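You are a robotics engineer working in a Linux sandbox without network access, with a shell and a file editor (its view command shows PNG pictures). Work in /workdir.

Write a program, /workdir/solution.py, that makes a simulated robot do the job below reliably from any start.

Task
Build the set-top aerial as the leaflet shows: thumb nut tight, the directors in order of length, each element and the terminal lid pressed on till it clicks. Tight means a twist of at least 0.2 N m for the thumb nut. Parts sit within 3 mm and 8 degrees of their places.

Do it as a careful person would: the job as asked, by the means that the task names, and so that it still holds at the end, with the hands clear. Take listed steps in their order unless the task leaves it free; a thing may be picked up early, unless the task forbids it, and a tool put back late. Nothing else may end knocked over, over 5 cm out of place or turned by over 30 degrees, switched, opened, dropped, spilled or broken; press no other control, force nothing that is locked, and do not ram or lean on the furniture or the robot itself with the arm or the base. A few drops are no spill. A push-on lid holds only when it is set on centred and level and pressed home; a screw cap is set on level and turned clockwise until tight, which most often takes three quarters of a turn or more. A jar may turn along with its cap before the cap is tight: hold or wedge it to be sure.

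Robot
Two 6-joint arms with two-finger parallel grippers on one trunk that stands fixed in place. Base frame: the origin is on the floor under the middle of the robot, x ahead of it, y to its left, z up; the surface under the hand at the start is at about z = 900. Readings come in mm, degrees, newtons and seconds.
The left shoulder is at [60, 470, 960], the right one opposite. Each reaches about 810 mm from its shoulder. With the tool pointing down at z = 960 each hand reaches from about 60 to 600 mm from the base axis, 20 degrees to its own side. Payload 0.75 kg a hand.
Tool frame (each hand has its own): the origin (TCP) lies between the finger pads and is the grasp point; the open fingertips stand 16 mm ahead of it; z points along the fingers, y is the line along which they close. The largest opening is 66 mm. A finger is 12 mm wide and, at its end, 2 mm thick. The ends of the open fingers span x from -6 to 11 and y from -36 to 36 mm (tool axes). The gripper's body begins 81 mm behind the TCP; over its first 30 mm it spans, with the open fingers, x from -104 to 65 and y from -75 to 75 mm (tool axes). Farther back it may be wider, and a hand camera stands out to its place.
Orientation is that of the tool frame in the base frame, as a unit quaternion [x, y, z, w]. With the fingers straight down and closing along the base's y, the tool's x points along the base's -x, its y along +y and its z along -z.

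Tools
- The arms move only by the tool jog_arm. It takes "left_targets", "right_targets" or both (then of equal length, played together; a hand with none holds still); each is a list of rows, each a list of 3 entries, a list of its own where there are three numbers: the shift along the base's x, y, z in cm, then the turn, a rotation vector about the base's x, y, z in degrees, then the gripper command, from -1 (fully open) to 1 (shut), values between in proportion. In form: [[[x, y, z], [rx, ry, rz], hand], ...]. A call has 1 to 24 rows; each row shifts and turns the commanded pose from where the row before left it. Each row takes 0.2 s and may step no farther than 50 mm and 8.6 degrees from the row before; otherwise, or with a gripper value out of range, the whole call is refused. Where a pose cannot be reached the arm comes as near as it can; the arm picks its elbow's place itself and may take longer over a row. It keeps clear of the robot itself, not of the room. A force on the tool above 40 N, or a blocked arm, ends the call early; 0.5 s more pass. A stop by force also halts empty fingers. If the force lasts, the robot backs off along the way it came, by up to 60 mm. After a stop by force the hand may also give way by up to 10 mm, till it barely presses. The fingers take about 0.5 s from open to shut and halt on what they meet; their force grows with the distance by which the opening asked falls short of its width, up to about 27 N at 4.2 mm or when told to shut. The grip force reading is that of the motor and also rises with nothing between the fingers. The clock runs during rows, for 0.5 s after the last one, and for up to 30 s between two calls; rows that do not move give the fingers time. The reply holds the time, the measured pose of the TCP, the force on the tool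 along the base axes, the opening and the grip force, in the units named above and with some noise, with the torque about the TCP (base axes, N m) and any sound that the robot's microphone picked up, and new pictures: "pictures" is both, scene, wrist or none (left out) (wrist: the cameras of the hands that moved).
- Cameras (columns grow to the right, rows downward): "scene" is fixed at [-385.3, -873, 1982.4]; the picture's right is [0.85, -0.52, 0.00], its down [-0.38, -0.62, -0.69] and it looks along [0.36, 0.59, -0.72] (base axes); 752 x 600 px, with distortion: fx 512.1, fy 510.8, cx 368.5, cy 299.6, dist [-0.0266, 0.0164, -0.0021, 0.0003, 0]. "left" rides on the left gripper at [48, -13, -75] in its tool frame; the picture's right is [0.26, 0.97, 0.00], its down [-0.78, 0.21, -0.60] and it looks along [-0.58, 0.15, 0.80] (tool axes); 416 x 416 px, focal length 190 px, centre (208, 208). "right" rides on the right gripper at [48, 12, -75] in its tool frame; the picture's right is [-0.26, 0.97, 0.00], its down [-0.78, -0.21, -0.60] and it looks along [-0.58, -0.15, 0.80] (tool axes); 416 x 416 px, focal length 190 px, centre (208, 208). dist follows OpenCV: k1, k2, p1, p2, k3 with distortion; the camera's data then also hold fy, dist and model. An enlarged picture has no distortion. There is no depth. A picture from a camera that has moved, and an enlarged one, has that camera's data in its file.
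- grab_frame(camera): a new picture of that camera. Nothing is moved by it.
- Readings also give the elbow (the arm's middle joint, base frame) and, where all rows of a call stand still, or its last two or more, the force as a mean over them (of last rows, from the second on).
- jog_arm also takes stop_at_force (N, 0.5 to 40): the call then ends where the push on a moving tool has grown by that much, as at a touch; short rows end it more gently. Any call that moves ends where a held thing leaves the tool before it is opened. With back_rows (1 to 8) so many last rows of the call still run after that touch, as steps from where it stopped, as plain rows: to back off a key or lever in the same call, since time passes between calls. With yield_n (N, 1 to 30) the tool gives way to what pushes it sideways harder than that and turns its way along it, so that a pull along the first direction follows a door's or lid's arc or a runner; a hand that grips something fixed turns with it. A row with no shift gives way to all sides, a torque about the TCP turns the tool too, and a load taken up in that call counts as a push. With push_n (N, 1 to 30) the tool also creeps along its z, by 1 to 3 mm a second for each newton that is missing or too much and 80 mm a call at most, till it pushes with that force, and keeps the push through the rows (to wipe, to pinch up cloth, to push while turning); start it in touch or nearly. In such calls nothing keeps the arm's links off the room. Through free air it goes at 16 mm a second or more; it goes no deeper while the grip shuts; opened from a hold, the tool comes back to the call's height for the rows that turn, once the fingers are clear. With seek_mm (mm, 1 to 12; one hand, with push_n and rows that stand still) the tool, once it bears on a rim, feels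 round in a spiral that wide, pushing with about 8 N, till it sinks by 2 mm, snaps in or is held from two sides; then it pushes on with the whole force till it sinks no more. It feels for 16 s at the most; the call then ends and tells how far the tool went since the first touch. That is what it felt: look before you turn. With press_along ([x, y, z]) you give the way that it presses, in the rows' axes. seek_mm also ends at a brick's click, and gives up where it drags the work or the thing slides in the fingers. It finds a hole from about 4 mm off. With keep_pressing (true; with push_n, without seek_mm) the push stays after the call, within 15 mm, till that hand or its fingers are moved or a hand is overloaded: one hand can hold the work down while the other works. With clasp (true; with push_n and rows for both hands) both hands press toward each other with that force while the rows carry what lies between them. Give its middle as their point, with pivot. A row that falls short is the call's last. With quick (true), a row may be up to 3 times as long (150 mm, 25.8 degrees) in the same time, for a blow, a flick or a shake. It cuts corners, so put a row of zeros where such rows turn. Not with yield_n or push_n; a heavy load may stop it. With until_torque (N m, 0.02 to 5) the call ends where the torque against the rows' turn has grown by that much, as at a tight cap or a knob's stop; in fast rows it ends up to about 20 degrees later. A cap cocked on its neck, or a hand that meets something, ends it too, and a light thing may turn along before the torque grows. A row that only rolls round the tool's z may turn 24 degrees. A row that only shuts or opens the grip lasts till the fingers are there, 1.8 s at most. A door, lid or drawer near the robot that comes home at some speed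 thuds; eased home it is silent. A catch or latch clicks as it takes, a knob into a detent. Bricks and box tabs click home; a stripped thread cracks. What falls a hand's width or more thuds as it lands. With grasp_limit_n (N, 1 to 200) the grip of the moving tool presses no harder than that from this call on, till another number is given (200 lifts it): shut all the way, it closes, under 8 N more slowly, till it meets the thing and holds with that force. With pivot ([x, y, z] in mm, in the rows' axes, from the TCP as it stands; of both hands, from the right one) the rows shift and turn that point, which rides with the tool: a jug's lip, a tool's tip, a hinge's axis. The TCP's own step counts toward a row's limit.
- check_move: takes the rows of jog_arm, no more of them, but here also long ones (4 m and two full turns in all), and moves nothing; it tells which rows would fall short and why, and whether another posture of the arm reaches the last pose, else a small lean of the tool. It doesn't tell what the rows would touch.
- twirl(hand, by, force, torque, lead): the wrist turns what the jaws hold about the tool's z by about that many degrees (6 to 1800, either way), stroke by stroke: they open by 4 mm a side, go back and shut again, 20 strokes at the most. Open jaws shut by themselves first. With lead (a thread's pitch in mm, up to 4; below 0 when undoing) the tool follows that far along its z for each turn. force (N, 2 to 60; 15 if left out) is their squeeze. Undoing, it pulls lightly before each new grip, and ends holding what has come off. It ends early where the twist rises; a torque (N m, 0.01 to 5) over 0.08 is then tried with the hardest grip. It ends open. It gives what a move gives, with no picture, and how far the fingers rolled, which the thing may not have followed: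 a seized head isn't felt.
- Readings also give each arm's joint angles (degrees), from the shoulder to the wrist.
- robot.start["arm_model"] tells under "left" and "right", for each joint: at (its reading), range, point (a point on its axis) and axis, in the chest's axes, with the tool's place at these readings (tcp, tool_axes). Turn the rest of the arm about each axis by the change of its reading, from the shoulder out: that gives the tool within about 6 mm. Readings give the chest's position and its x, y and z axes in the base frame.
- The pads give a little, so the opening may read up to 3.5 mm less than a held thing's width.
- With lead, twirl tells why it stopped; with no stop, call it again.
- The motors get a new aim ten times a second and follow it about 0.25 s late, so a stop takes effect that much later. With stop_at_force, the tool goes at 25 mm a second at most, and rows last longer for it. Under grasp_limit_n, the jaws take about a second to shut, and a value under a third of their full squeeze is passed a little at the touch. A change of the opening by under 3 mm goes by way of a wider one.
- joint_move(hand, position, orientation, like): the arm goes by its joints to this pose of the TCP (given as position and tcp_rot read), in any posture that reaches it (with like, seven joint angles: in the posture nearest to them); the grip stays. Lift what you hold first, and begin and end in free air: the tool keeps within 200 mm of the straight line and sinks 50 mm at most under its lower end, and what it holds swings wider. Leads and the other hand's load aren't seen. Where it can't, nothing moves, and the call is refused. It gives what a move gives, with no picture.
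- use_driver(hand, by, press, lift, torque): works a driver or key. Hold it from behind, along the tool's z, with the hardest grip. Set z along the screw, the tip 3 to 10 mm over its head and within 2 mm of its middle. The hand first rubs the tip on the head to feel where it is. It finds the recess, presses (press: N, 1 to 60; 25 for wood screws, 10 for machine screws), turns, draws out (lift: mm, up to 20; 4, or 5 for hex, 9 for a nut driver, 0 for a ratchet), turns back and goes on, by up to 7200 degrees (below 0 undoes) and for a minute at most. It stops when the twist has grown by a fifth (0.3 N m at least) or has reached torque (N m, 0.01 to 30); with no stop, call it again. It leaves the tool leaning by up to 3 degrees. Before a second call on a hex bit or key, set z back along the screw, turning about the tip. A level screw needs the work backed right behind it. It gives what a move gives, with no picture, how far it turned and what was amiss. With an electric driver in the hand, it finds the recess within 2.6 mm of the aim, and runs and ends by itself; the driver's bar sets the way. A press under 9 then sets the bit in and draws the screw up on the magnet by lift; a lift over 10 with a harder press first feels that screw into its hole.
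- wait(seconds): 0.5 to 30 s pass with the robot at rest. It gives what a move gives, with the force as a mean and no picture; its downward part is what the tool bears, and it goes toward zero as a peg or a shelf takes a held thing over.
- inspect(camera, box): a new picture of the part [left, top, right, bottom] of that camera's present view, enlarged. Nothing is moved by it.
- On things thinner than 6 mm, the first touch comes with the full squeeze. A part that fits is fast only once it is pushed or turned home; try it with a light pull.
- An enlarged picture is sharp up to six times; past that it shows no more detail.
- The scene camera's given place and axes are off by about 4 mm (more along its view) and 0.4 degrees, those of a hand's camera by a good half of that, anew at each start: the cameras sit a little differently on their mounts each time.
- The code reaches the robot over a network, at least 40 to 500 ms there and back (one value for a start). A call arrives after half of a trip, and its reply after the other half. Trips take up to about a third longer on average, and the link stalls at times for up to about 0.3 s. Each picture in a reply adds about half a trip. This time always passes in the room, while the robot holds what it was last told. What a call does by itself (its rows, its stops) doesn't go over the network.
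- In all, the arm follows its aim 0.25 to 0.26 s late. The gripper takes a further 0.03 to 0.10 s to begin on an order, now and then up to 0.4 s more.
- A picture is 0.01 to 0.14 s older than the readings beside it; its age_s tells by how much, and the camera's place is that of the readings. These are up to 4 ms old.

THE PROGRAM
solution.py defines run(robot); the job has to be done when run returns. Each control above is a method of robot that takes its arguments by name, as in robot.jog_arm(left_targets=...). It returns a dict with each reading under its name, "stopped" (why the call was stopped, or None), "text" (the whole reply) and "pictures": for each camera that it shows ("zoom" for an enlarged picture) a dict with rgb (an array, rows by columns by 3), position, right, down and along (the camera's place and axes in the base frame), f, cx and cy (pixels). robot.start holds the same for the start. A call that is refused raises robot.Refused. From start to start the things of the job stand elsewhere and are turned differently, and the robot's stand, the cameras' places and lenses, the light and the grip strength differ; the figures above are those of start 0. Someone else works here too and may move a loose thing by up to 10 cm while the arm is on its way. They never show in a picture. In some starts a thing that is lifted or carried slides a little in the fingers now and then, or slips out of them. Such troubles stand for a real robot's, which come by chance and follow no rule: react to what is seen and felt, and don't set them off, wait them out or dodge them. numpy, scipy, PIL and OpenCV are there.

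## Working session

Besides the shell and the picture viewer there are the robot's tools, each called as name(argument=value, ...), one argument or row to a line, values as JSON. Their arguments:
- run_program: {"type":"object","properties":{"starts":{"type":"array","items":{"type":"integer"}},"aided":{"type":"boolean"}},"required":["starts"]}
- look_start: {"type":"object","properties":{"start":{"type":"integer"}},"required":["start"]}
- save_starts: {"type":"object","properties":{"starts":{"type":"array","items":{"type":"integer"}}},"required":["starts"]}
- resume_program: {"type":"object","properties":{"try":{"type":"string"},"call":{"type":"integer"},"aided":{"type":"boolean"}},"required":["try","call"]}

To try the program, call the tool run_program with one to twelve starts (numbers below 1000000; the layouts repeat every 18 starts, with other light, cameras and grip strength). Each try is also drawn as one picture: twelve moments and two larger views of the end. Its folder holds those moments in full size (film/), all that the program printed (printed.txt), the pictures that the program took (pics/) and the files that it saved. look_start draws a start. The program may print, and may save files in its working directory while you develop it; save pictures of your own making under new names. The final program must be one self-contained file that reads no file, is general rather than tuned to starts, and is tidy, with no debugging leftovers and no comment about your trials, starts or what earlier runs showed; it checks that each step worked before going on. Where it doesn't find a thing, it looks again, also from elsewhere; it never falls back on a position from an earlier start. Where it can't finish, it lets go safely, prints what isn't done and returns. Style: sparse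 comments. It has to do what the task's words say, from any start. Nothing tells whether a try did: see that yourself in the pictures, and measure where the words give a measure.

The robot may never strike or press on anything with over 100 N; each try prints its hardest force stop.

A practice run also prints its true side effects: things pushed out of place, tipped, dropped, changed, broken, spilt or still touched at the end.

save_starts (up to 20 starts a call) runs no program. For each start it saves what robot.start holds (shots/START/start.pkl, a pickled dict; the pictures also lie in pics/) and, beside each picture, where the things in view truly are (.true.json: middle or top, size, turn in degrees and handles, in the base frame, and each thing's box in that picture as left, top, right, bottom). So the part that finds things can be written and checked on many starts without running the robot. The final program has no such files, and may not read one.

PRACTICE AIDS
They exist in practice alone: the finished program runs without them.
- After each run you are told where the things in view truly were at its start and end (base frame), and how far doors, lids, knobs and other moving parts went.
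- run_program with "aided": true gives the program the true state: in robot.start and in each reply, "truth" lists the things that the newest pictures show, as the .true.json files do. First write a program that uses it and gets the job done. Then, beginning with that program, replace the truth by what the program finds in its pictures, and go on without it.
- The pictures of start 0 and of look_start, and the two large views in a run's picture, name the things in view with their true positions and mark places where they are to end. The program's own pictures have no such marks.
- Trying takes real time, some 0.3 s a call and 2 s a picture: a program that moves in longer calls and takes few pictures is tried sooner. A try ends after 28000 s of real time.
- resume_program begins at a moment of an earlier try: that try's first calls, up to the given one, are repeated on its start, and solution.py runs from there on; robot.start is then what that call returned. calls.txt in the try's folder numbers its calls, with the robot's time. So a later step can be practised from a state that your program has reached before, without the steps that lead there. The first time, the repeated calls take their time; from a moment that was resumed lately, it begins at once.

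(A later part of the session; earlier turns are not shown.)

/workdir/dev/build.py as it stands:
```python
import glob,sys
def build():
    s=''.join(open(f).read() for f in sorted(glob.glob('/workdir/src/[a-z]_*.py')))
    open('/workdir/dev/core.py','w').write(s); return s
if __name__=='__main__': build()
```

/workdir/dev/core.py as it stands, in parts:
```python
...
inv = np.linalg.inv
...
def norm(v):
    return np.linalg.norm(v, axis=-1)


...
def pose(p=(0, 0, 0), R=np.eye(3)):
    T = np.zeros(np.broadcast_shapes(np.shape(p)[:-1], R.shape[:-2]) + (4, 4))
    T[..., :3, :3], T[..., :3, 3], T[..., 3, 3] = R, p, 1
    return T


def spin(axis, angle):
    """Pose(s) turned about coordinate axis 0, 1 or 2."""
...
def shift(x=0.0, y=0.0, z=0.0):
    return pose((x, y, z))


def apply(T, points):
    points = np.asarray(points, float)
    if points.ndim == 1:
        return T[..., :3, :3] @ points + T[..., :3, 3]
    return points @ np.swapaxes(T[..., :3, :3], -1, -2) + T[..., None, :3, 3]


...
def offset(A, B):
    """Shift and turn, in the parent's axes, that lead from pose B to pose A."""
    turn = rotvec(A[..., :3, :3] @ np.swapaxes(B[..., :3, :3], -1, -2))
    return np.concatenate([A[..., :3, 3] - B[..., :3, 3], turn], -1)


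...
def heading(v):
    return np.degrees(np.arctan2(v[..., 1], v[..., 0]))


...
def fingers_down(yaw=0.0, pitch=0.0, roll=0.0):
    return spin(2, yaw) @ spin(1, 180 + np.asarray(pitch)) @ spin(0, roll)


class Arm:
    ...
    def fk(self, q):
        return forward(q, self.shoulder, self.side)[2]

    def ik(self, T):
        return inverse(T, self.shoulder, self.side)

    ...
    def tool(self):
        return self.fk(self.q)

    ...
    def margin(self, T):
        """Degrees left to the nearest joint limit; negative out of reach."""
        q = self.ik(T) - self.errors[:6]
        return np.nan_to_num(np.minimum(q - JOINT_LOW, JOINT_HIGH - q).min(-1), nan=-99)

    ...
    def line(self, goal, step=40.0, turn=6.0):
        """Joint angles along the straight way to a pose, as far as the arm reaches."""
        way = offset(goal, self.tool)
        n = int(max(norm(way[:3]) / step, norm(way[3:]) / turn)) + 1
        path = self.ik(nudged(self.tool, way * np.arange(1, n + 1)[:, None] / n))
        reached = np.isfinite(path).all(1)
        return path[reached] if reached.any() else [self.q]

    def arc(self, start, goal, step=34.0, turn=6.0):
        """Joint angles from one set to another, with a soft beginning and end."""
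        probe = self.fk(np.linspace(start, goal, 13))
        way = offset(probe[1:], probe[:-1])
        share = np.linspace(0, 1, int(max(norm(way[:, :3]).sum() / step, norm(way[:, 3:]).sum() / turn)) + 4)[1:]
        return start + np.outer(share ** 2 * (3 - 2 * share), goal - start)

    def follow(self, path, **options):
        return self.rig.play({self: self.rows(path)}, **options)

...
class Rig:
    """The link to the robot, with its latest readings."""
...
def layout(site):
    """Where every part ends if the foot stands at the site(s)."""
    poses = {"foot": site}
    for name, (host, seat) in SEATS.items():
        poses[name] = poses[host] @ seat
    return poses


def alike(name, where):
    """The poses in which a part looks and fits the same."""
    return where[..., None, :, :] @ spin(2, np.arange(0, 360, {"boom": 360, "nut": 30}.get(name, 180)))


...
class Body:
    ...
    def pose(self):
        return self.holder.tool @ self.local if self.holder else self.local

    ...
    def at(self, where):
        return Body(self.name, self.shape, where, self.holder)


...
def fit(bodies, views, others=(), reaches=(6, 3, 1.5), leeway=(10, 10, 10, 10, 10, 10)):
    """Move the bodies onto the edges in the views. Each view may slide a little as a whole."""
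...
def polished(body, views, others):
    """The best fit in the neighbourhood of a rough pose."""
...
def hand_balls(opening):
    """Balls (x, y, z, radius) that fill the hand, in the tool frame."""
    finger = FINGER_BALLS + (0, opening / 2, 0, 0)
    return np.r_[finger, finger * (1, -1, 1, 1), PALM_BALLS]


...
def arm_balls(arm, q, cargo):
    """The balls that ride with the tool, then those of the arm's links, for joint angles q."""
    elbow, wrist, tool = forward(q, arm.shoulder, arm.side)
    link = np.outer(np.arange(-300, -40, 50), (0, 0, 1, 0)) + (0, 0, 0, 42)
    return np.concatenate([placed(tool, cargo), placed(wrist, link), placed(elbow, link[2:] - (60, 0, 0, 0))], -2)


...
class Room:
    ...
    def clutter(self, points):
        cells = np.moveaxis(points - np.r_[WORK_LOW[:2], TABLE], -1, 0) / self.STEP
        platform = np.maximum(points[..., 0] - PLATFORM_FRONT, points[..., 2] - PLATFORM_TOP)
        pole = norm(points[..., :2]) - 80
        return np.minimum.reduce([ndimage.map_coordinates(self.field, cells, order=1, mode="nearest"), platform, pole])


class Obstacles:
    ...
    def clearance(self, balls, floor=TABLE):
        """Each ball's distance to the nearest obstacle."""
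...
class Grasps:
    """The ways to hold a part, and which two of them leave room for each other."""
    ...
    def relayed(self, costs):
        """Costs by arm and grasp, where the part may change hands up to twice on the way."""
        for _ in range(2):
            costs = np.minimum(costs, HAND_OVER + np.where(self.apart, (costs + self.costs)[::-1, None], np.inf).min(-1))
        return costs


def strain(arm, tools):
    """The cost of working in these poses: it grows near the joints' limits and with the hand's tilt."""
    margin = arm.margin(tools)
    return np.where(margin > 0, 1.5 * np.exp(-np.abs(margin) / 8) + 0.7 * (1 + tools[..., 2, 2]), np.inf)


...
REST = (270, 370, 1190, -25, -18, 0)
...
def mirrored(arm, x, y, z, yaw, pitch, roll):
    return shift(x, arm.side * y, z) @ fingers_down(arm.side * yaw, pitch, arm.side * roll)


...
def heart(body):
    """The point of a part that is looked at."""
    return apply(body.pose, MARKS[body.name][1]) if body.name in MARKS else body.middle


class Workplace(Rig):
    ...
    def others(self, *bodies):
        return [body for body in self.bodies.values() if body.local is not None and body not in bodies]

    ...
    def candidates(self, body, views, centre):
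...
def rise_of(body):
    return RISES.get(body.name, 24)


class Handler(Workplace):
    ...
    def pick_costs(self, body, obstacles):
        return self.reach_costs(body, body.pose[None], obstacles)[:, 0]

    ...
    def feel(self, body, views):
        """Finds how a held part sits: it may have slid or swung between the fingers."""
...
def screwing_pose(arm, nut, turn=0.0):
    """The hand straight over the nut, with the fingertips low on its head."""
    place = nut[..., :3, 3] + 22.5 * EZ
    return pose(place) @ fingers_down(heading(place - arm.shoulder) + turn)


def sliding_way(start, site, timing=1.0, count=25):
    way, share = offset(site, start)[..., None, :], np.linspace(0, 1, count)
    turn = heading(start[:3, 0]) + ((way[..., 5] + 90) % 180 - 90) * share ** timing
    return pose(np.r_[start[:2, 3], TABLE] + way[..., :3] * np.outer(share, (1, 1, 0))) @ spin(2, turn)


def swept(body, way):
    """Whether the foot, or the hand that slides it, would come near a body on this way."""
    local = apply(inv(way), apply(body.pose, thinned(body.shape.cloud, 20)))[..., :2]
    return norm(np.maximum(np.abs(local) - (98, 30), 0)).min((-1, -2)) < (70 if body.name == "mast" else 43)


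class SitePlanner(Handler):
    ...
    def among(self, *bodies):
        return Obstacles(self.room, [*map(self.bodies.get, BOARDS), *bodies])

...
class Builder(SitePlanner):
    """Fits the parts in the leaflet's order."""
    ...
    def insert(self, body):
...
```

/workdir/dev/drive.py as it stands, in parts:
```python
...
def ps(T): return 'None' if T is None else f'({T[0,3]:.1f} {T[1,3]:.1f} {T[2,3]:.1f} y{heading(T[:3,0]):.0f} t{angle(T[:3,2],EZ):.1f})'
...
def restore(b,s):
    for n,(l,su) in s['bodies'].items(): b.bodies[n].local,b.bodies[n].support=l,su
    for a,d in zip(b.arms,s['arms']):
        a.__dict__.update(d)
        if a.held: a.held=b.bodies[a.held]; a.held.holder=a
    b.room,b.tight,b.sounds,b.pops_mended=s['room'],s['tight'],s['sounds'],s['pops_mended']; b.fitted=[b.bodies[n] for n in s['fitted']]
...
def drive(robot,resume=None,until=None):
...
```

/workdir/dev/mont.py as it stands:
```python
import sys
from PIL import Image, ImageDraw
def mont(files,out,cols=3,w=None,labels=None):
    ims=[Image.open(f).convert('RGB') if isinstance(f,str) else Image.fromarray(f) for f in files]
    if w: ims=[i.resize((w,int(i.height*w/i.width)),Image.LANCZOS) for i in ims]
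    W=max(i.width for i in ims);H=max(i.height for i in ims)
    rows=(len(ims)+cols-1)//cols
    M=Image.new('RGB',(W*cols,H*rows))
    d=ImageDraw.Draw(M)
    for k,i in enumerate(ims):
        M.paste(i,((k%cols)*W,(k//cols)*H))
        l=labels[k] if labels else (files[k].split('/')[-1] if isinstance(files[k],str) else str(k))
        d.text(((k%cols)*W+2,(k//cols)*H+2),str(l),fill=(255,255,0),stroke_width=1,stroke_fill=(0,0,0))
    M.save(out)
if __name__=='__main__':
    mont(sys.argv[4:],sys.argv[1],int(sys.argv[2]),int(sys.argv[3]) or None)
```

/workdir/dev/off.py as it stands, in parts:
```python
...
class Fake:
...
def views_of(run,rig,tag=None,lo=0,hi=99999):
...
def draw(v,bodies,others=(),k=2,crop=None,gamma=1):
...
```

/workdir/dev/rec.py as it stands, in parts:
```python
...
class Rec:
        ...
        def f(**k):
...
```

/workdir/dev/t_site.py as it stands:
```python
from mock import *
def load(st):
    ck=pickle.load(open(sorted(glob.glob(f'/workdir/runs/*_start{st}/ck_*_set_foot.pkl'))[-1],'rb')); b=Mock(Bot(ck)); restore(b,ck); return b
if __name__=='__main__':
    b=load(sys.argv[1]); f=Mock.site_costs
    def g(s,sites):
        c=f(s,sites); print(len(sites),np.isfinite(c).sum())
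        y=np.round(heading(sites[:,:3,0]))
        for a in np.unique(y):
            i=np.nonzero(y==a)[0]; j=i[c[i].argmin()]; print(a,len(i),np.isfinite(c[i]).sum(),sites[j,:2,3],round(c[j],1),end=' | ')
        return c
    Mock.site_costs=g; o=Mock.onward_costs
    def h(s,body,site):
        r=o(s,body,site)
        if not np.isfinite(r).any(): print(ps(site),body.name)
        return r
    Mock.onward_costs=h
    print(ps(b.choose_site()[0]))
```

```bash
cd /workdir; cat > solution.py <<'E'
import sys; sys.path.insert(0,'/workdir/dev')
from drive import *
def trim(arm,goal,local):
    q=arm.q; err=apply(goal,local)-apply(arm.tool,local)
    J=(apply(arm.fk(q+.01*np.eye(6)[3:5]),local)-apply(arm.tool,local)).T/.01
    W=np.array([1,1,.3]); d=np.zeros(6); d[3:5]=np.linalg.lstsq(J*W[:,None],err*W)[0]
    d[3:5]*=np.abs(d[3:5])*norm(J.T)>.15
    arm.follow([q+d])
def run(robot):
    r=Rec(robot); rig=Rig(r); L,R=rig.arms; rng=np.random.default_rng(int(R.tool[0,3]*10)); local=np.array([3,0,25.]); np.set_printoptions(precision=1)
    L.follow(L.arc(L.q,L.ik(mirrored(L,*REST)))); out=[]
    for k in range(11):
        while 1:
            p=rng.uniform((300,-300,1075),(500,0,1085)); G=pose(p)@fingers_down(heading(p-R.shoulder)+rng.uniform(-50,50),-rng.choice([0,0,20,45]))@spin(2,rng.uniform(-120,120))
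            if min(R.margin(G),R.margin(shift(z=20)@G))>5: break
        e=lambda z:apply(R.tool,local)-apply(shift(z=z)@G,local)
        for v in 'AB':
            R.follow(R.arc(R.q,R.ik(shift(z=12)@G)+(rng.choice([-3,3]),-5,3,0,0,0))); R.follow(R.arc(R.q,R.ik(shift(*rng.normal(size=2)*2,10)@G))); E=[]
            R.follow(R.line(G,3)); E.append(e(0))
            for i in range(3):
                if norm(E[-1][:2])<.35: break
                R.follow(R.line(G,3)) if v=='A' else trim(R,G,local); E.append(e(0))
            for z in(-3,-9):
                R.follow(R.line(shift(z=z)@G if v=='A' else shift(z=-e(z)[2])@R.tool,2),free=v=='B'); E.append(e(z))
            out.append((v,R.q,np.array(E)))
    pickle.dump(out,open('out.pkl','wb')); print(r.n,time.time()-r.t0)
E
```

```text
(no output)
```

run_program(
  starts=[0,2,3],
  aided=true,
)

```text
start 0: the program ran to its end; ended at 232 s after 170 calls; force stops 0; side effects: none; picture: runs/023_start0/film.png
truly, at the start (base frame, mm): aerial foot middle [491.0, -126.0, 923.0], turned -93.0 degrees; mast middle [380.0, -294.0, 963.0], turned 172.0 degrees; boom middle [275.0, -155.0, 907.0], turned -90.0 degrees; thumb nut middle [405.0, -381.0, 907.0], turned 74.0 degrees; reflector middle [405.0, -600.0, 954.0], turned -90.0 degrees; dipole middle [482.0, -547.0, 923.0], turned -95.0 degrees; director middle [425.0, 161.0, 926.0], turned -86.0 degrees; director middle [417.0, 269.0, 926.0], turned -86.0 degrees; director middle [484.0, 90.0, 919.0], turned -85.0 degrees; director middle [422.0, 197.0, 926.0], turned -86.0 degrees; director middle [281.0, 69.0, 926.0], turned 3.0 degrees; director middle [420.0, 233.0, 926.0], turned -86.0 degrees; director middle [243.0, 50.0,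 911.0], turned -177.0 degrees; terminal lid middle [397.0, -667.0, 908.0], turned 173.0 degrees; director board middle [425.0, 161.0, 912.0], turned -86.0 degrees; fittings board middle [405.0, -520.0, 915.0], turned -90.0 degrees
truly, at the end (base frame, mm): aerial foot middle [491.0, -126.0, 923.0], turned -93.0 degrees; mast middle [380.0, -294.0, 963.0], turned 172.0 degrees; boom middle [275.0, -155.0, 907.0], turned -90.0 degrees; thumb nut middle [405.0, -381.0, 907.0], turned 74.0 degrees; reflector middle [405.0, -600.0, 954.0], turned -90.0 degrees; dipole middle [482.0, -547.0, 923.0], turned -95.0 degrees; director middle [425.0, 161.0, 926.0], turned -86.0 degrees; director middle [417.0, 269.0, 926.0], turned -86.0 degrees; director middle [484.0, 90.0, 919.0], turned -85.0 degrees; director middle [422.0, 197.0, 926.0], turned -86.0 degrees; director middle [281.0, 69.0, 926.0], turned 3.0 degrees; director middle [420.0, 233.0, 926.0], turned -86.0 degrees; director middle [243.0, 50.0, 911.0], turned -177.0 degrees; terminal lid middle [397.0, -667.0, 908.0], turned 173.0 degrees; fittings board middle [405.0, -520.0, 915.0], turned -90.0 degrees; leaflet middle [715.0, -375.0, 1033.0], turned -90.0 degrees
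170 109.09594321250916

start 2: the program ran to its end; ended at 279 s after 169 calls; force stops 0; side effects: none; picture: runs/023_start2/film.png
truly, at the start (base frame, mm): aerial foot middle [532.0, 41.0, 923.0], turned -103.0 degrees; mast middle [517.0, -136.0, 963.0], turned 33.0 degrees; boom middle [285.0, 43.0, 907.0], turned -89.0 degrees; thumb nut middle [306.0, -306.0, 909.0], turned 94.0 degrees; reflector middle [455.0, -400.0, 954.0], turned -90.0 degrees; dipole middle [455.0, -340.0, 930.0], turned -90.0 degrees; director middle [350.0, 44.0, 911.0], turned 161.0 degrees; director middle [405.0, 537.0, 911.0], turned -156.0 degrees; director middle [468.0, 284.0, 926.0], turned -86.0 degrees; director middle [461.0, 392.0, 926.0], turned -86.0 degrees; director middle [471.0, 248.0, 926.0], turned -86.0 degrees; director middle [459.0, 427.0, 926.0], turned -86.0 degrees; director middle [349.0, 233.0, 911.0], turned 175.0 degrees; terminal lid middle [316.0, -232.0, 916.0], turned 176.0 degrees; director board middle [464.0, 356.0, 912.0], turned -86.0 degrees; fittings board middle [455.0, -320.0, 915.0], turned -90.0 degrees
truly, at the end (base frame, mm): aerial foot middle [532.0, 41.0, 923.0], turned -103.0 degrees; mast middle [517.0, -136.0, 963.0], turned 33.0 degrees; boom middle [285.0, 43.0, 907.0], turned -89.0 degrees; reflector middle [455.0, -400.0, 954.0], turned -90.0 degrees; dipole middle [455.0, -340.0, 930.0], turned -90.0 degrees; director middle [350.0, 44.0, 911.0], turned 161.0 degrees; director middle [405.0, 537.0, 911.0], turned -156.0 degrees; director middle [468.0, 284.0, 926.0], turned -86.0 degrees; director middle [461.0, 392.0, 926.0], turned -86.0 degrees; director middle [471.0, 248.0, 926.0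], turned -86.0 degrees; director middle [459.0, 427.0, 926.0], turned -86.0 degrees; director middle [349.0, 233.0, 911.0], turned 175.0 degrees; fittings board middle [455.0, -320.0, 915.0], turned -90.0 degrees; director board middle [464.0, 356.0, 912.0], turned -86.0 degrees; leaflet middle [765.0, -175.0, 1033.0], turned -90.0 degrees
169 123.77950835227966

start 3: the program ran to its end; ended at 216 s after 166 calls; force stops 0; side effects: none; picture: runs/023_start3/film.png
truly, at the start (base frame, mm): aerial foot middle [512.0, -100.0, 923.0], turned -93.0 degrees; mast middle [445.0, -434.0, 971.0], turned 30.0 degrees; boom middle [319.0, -75.0, 907.0], turned -90.0 degrees; thumb nut middle [417.0, -335.0, 907.0], turned -131.0 degrees; reflector middle [431.0, -554.0, 954.0], turned -89.0 degrees; dipole middle [431.0, -494.0, 930.0], turned -89.0 degrees; director middle [489.0, 241.0, 926.0], turned -85.0 degrees; director middle [326.0, 213.0, 911.0], turned 170.0 degrees; director middle [495.0, 169.0, 926.0], turned -85.0 degrees; director middle [485.0, 277.0, 926.0], turned -85.0 degrees; director middle [445.0, 418.0, 911.0], turned -77.0 degrees; director middle [482.0, 313.0, 926.0], turned -85.0 degrees; director middle [372.0, 5.0, 912.0], turned -24.0 degrees; terminal lid middle [521.0, -290.0, 908.0], turned 96.0 degrees; director board middle [489.0, 241.0, 912.0], turned -85.0 degrees
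truly, at the end (base frame, mm): aerial foot middle [512.0, -100.0, 923.0], turned -93.0 degrees; mast middle [445.0, -434.0, 971.0], turned 30.0 degrees; boom middle [319.0, -75.0, 907.0], turned -90.0 degrees; thumb nut middle [417.0, -335.0, 907.0], turned -131.0 degrees; reflector middle [431.0, -554.0, 954.0], turned -89.0 degrees; dipole middle [431.0, -494.0, 930.0], turned -89.0 degrees; director middle [489.0, 241.0, 926.0], turned -85.0 degrees; director middle [326.0, 213.0, 911.0], turned 170.0 degrees; director middle [495.0, 169.0, 926.0], turned -85.0 degrees; director middle [485.0, 277.0, 926.0], turned -85.0 degrees; director middle [445.0, 418.0, 911.0], turned -77.0 degrees; director middle [482.0, 313.0, 926.0], turned -85.0 degrees; director middle [372.0, 5.0, 912.0], turned -24.0 degrees; terminal lid middle [521.0, -290.0, 908.0], turned 96.0 degrees; fittings board middle [431.0, -474.0, 915.0], turned -89.0 degrees; leaflet middle [729.0, -344.0, 1033.0], turned -90.0 degrees
166 99.80105352401733
```

```bash
cd /workdir; cat > dev/t_fine.py <<'E'
import pickle,glob,sys,numpy as np
np.set_printoptions(precision=2,suppress=True,linewidth=200)
O=[o for f in glob.glob(f'runs/{sys.argv[1]}*/out.pkl') for o in pickle.load(open(f,'rb'))]
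for v in sorted({o[0] for o in O}):
    X=[]
    for _,q,E in [o for o in O if o[0]==v]:
        a=np.radians(q[0]); E=E@np.array([[np.cos(a),-np.sin(a),0],[np.sin(a),np.cos(a),0],[0,0,1]]); X.append(np.r_[E[[0,min(1,len(E)-3),-3,-2,-1]].ravel(),len(E)-2])
    X=np.array(X); print(v,'rms',np.sqrt((X**2).mean(0))); print('  mean',X.mean(0)); print('  max',abs(X).max(0))
E
python dev/t_fine.py 023
```

```text
A rms [0.65 0.78 1.04 0.53 0.7  0.8  0.53 0.38 0.64 0.47 0.62 1.08 0.58 0.64 0.99 3.53]
  mean [ 0.28 -0.04  0.57 -0.21  0.04 -0.32  0.23  0.06  0.11  0.04  0.18  0.13  0.07  0.09  0.32  3.42]
  max [1.74 2.12 2.27 1.78 1.84 2.03 2.04 1.19 1.57 0.96 1.57 2.99 1.38 1.57 2.69 4.  ]
B rms [0.72 0.7  1.14 0.49 0.57 1.3  0.54 0.45 1.87 0.7  0.59 1.32 0.65 0.64 1.27 3.58]
  mean [ 0.12  0.13  0.45 -0.27  0.06 -0.45 -0.13 -0.01 -1.07  0.14  0.03  0.84  0.26  0.08  0.33  3.45]
  max [1.89 1.38 2.53 1.09 1.09 3.2  1.87 1.26 4.15 1.88 1.54 3.26 1.49 1.33 3.87 4.  ]
```

```bash
cd /workdir/dev; cat >> off.py <<'E'
def builder_of(run,ck='*'):
    import drive
    run=sorted(glob.glob(f'/workdir/runs/{run}*'))[0]; s=pickle.load(open(sorted(glob.glob(f'{run}/ck_{ck}_*.pkl'),key=lambda f:int(f.split('ck_')[1].split('_')[0]))[-1],'rb'))
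    b=Builder(Fake(s['start'])); drive.restore(b,s); b.run=run; np.set_printoptions(precision=2); return b
def show(ims,cols=4):
    import os
    os.path.exists('/workdir/tmp/a.png') and os.remove('/workdir/tmp/a.png')
    ims=list(ims)+[0*ims[0]]*(-len(ims)%cols); cv2.imwrite('/workdir/tmp/a.png',np.vstack([np.hstack(ims[i:i+cols]) for i in range(0,len(ims),cols)])[...,::-1])
E
cat > t.py <<'E'
from off import *
from drive import ps
b=builder_of('022'); R=b.bodies['reflector']; ims=[]
for lo,hi,c in ((639,649,(390,125,915)),(728,740,(377,55,915))):
    V=views_of(b.run,b,None,lo,hi); print([v.n for v in V]); R.local=None
    G=b.candidates(R,V,np.array(c,float))
    for g in G: print(ps(g.local),g.middle,g.support,g.score)
    ims+=[cv2.resize(draw(v,G[:1]),(380,380),interpolation=cv2.INTER_AREA) for v in V[:4]]
show(ims)
E
python t.py; cd ..; dev/lg 022 760 1200 | grep -E 'examine' | cut -c1-130 | head -20
```

```text
[640, 642, 644, 646, 649]
(386.1 144.4 924.0 y-178 t91.0) [383.83 113.96 923.48] 0.3349923316907287 0.5047530085384955
(309.8 51.8 971.7 y-88 t6.8) [ 311.56   54.96 1001.95] 0.12982668879428996 -0.9416949794910712
(221.5 270.9 976.6 y69 t21.3) [ 221.73  281.95 1005.03] 0.1044131630557735 -1.080561848065301
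(246.1 240.7 980.4 y67 t4.2) [ 248.06  241.8  1010.85] 0.08619229147763206 -1.248897584841568
[729, 731, 734, 737, 740]
(259.0 193.5 931.9 y42 t97.6) [255.82 163.4  927.81] 0.3883108822040302 0.5404939697799638
(240.9 178.6 909.2 y-104 t1.5) [241.23 177.89 939.71] 0.23252449075468548 0.4355604449734468
(246.2 89.7 926.4 y-6 t8.9) [245.61  84.97 956.5 ] 0.10212051462663853 0.24707241163459304
(229.2 242.8 924.0 y-144 t5.2) [226.57 242.07 954.38] 0.07984184873916425 0.21559675256107913
773 < examine reflector -> False (242.1 181.0 912.4 y20 t93.5) s0.64 [d[ 0.9 -1.3 1. ] y20 t93.0] 
775 < examine reflector -> False (241.8 174.0 908.1 y-96 t8.7) s0.26 [d[ 0.9 18.4 28.8] y20 t93.0] 
1086 < examine reflector -> False (234.9 113.0 910.2 y-144 t85.6) s0.33 [d[ 1.3 -8.9 3. ] y20 t93.0] 
```

View /workdir/tmp/a.png

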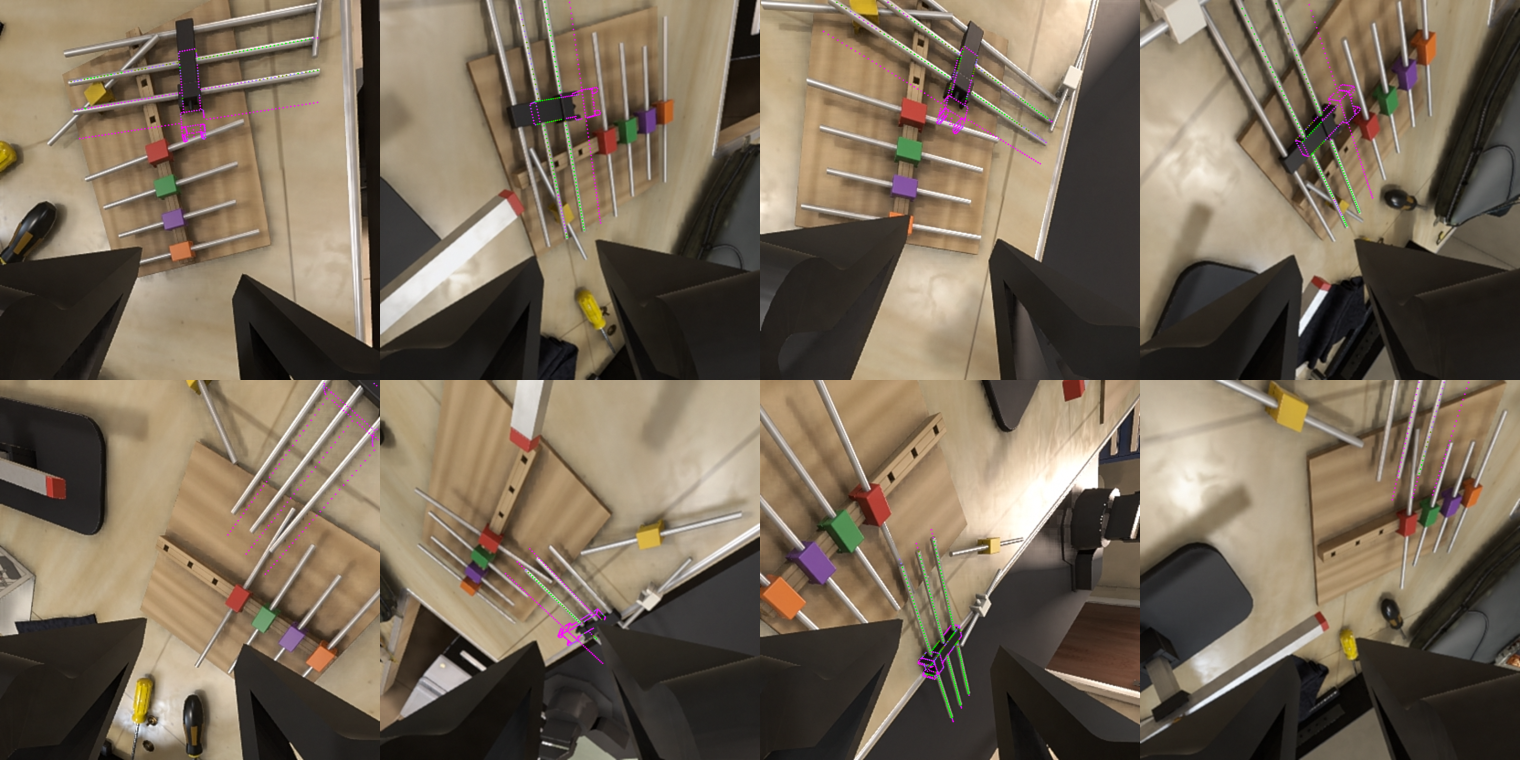

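```bash
cd /workdir/dev; cat > t.py <<'E'
from off import *
from drive import ps
b=builder_of('022'); R=b.bodies['reflector']; ims=[]
b.bodies['yellow'].local=shift(292.8,5.7,909.5)@spin(2,-27)
V=views_of(b.run,b,None,750,775); print([v.n for v in V]); 
W=[v for v in V if v.n<770][-5:]
G=b.candidates(R,W,np.array((377,55,915.))); g=G[0]; print(ps(g.local),g.support,g.score)
E=[v for v in V if 770<=v.n<=773]; p=polished(g,E,b.others(R)); print(ps(p.local),p.support,p.score,p.supports.values())
ims=[cv2.resize(draw(v,[g]),(380,380),interpolation=cv2.INTER_AREA) for v in E]
v=views_of(b.run,b,None,63,63)[0]; b.state=v.state; B=b.bodies['blue']; B.holder=b.arms[1]; B.local=inv(B.holder.tool)@shift(282.4,68.4,953)@spin(2,3)
for k in b.others(B): k.local=None
g=B.at(B.local); fit([g],[v],[],(4,2,1.2),leeway=(5, 1.5, 5, 1.5, 6, 1.5)); print(ps(g.pose),g.support); b.feel(B,[v]); print(ps(B.pose),B.support)
ims+=[cv2.resize(draw(v,[x]),(380,380),interpolation=cv2.INTER_AREA) for x in (g,B)]
show(ims)
E
python t.py
```

```text
[751, 753, 756, 759, 762, 764, 766, 769, 771, 773, 774, 775]
(238.3 169.2 909.3 y-96 t0.4) 0.17107709201867652 0.4433260870930532
(237.7 168.9 910.2 y-94 t3.0) 0.1590252377502495 0.2390252377502495 dict_values([np.float64(0.12459076631052045), np.float64(0.19076741724033575)])
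(282.0 67.8 953.6 y3 t1.1) 0.36335771260522637
(281.6 67.9 954.0 y3 t2.6) 0.41836375492020544
```

View /workdir/tmp/a.png

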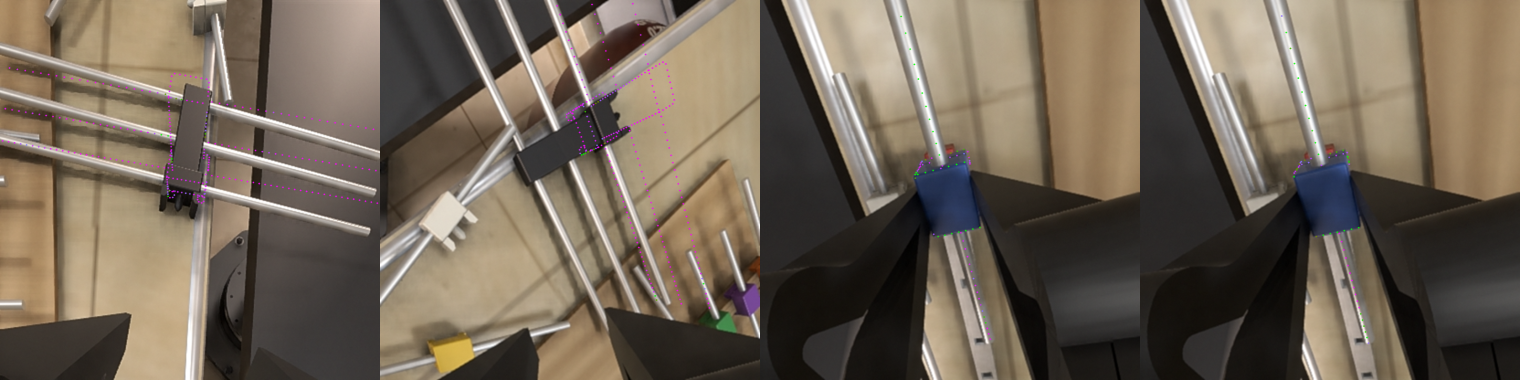

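```bash
cd /workdir/dev; cat > t.py <<'E'
from t_site import *
self=load(0); sites=np.array([shift(x,y,900)@spin(2,a) for x,y,a in[(470,-200,-75),(485,-260,120),(470,-220,150),(410,-120,105),(290,-120,90),(380,-120,90),(425,-140,180),(400,-150,135)]])
foot, poses = self.bodies["foot"], layout(sites); way = sliding_way(foot.pose, sites, count=5)
print('screw',2 * np.min([strain(arm, shift(z=40) @ screwing_pose(arm, poses["nut"])) for arm in self.arms], 0),'slide',np.sqrt(norm(offset(way[:, -1], way[:, 0]))) / 8)
for name in SEATS:
    body = self.bodies[name]; grasps = Grasps(name, body.shape)
    held = (grasps.relayed(self.pick_costs(body, self.among(body))) + grasps.costs)[:, grasps.firm]
    tools = alike(name, poses[name])[:, ::1 + 3 * (name == "nut"), None] @ grasps.tools[grasps.firm]
    seating = np.stack([strain(arm, shift(z=rise_of(body)) @ tools).min(1) for arm in self.arms], 1)
    beside = norm(np.maximum(np.abs(apply(inv(poses["boom"]), heart(body))[:, :2]) - (215, 0), 0))
    shaded = np.clip((130 - beside) / 60, 0, 1) * (name not in ("mast", "boom"))
    print(name[:5].ljust(5),held.min(1),(seating + np.minimum(held, 6)).min((1, 2)),MOVING_ASIDE * np.maximum(swept(body, way) * (1 + (name == "boom")), shaded))
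E
python t.py
```

```text
screw [0.7 0.4 0.4 1.  0.2 0.4 0.8 0.3] slide [1.1 1.5 1.3 1.2 1.8 1.3 1.3 1.3]
mast  [3.3 0. ] [0.1 0.1 0.1 0.1 0.1 0.1 0.1 0.1] [0.  0.  0.  0.  2.5 2.5 0.  0. ]
boom  [0.6 0.2] [0.4 0.4 0.3 0.4 0.4 0.3 0.3 0.4] [0. 0. 0. 0. 5. 0. 0. 5.]
nut   [inf 0.3] [0.4 0.4 0.4 0.4 0.3 0.4 0.4 0.4] [0.8 0.  0.  0.6 0.  1.2 0.  0. ]
refle [3.8 7. ] [4.6 6.1 6.2 6.  6.  6.  6.4 6.1] [0. 0. 0. 0. 0. 0. 0. 0.]
dipol [3.8 7.2] [6.1 6.  6.1 6.  6.  6.  6.2 6. ] [0.9 0.  0.  0.  0.  0.  0.  0. ]
lid   [inf 0.2] [0.5 0.6 0.4 0.6 0.2 0.3 0.9 0.6] [0. 0. 0. 0. 0. 0. 0. 0.]
red   [0.7 3.6] [3.8 4.  3.8 3.8 3.8 3.8 3.8 4. ] [0.  0.  0.  1.8 0.  2.5 0.  0. ]
orang [0.7 3.6] [4.  4.  3.8 3.8 3.9 3.8 3.8 4. ] [0.  0.  0.  0.  0.  0.1 0.  0. ]
yello [4.5 3.6] [3.8 3.8 3.8 3.8 3.8 3.8 3.8 3.8] [0.  0.  0.  0.1 0.  1.  0.  0. ]
green [0.7 3.5] [4.  4.  4.  3.8 1.2 3.9 3.8 4. ] [0.  0.  0.  1.2 0.  2.5 0.  0. ]
blue  [0.7 1.3] [1.8 1.8 1.6 1.7 0.8 1.4 1.4 1.8] [0.  0.4 0.  2.3 2.5 1.3 0.  2.5]
purpl [0.7 3.5] [4.  3.8 4.  0.9 0.8 0.9 3.8 1.1] [0.  0.  0.  0.2 0.  1.4 0.  0. ]
white [0.7 1. ] [1.  1.2 1.  0.8 0.7 0.8 1.  0.8] [0.  0.  0.  0.6 2.5 0.  0.  2.5]
```

```bash
cd /workdir/dev; cat > t.py <<'E'
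from t_site import *
self=load(0); arm=self.arms[1]
for name in('reflector','dipole'):
    body = self.bodies[name]; grasps = Grasps(name, body.shape); O=self.among(body); T=body.pose@grasps.tools
    for i in np.nonzero(grasps.firm&(arm.margin(T)>0)&(T[:,2,2]<-.9))[0]:
        balls=arm_balls(arm,arm.ik(T[i]),hand_balls(grasps.widths[i]+16)); c=O.clearance(balls)-np.minimum(.35*balls[:,3],7); j=c.argmin()
        print(name,i,T[i,:3,2],round(c[j],1),balls[j],self.room.clutter(balls[j:j+1,:3]))
H=(self.room.field<0).sum(-1)*10; im=cv2.applyColorMap(np.uint8(H[::-1,::-1]),cv2.COLORMAP_JET); import os; os.remove('../tmp/a.png'); cv2.imwrite('../tmp/a.png',cv2.resize(im,None,fx=5,fy=5,interpolation=0))
E
python t.py
```

```text
reflector 4 [-0.3 -0.  -0.9] 7.5 [ 406.1 -617.8  978.9    2.1] [110.1]
reflector 5 [-0.3 -0.  -0.9] 7.5 [ 406.3 -617.8  978.8    2.1] [110.1]
reflector 6 [-0.2 -0.  -1. ] 7.5 [ 401.7 -616.6  975.9    1.2] [111.7]
reflector 7 [-0.2 -0.  -1. ] 7.5 [ 406.8 -617.8  979.6    2.1] [110.1]
reflector 8 [ 0. -0. -1.] 7.5 [ 402.7 -616.6  975.8    1.2] [111.6]
reflector 9 [ 0. -0. -1.] 7.5 [ 402.1 -616.6  975.8    1.2] [111.7]
reflector 10 [ 0.2 -0.  -1. ] 7.5 [ 398.1 -585.1  979.2    2.1] [140.2]
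reflector 11 [ 0.2 -0.  -1. ] 7.5 [ 398.3 -585.1  979.3    2.1] [140.3]
reflector 12 [ 0.3 -0.  -0.9] 7.5 [ 398.6 -585.1  978.5    2.1] [140.4]
reflector 13 [ 0.3 -0.  -0.9] 7.5 [ 398.7 -585.1  978.6    2.1] [140.4]
reflector 20 [-0.3 -0.  -0.9] 7.5 [ 406.2 -585.3  961.6    2.1] [141.5]
reflector 21 [-0.3 -0.  -0.9] 7.5 [ 406.4 -585.3  961.5    2.1] [141.5]
reflector 22 [-0.2 -0.  -1. ] 7.5 [ 397.8 -586.5  959.3    1.2] [138.9]
reflector 23 [-0.2 -0.  -1. ] 7.5 [ 397.2 -586.5  959.4    1.2] [138.7]
reflector 24 [ 0. -0. -1.] 7.5 [ 406.8 -616.7  958.8    1.2] [111.]
reflector 25 [ 0. -0. -1.] 7.5 [ 406.2 -616.7  958.8    1.2] [111.1]
reflector 26 [ 0.2 -0.  -1. ] 7.5 [ 398.1 -585.3  962.2    2.1] [140.1]
reflector 27 [ 0.2 -0.  -1. ] 7.5 [ 398.3 -585.3  962.3    2.1] [140.2]
reflector 28 [ 0.3 -0.  -0.9] 7.5 [ 398.6 -585.3  961.5    2.1] [140.3]
reflector 29 [ 0.3 -0.  -0.9] 7.5 [ 398.8 -585.3  961.6    2.1] [140.3]
dipole 6 [ 0.3  0.1 -0.9] 7.5 [ 490.1 -524.5  937.8    2.1] [136.9]
dipole 7 [ 0.3  0.1 -0.9] 7.5 [ 489.9 -524.5  937.8    2.1] [137.1]
dipole 8 [ 0.1  0.2 -1. ] 7.5 [ 490.  -524.4  937.     2.1] [137.]
dipole 9 [ 0.1  0.2 -1. ] 7.5 [ 489.8 -524.3  936.9    2.1] [137.2]
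dipole 10 [-0.   0.2 -1. ] 7.5 [ 479.7 -573.7  923.5    1.2] [123.8]
dipole 11 [-0.   0.2 -1. ] 7.5 [ 484.5 -576.   927.5    2.1] [119.8]
dipole 12 [-0.2  0.2 -1. ] 7.5 [ 484.3 -575.9  926.7    2.1] [120.]
dipole 14 [-0.4  0.2 -0.9] -16.1 [ 603.  -576.3 1020.5   34. ] [30.9]
```

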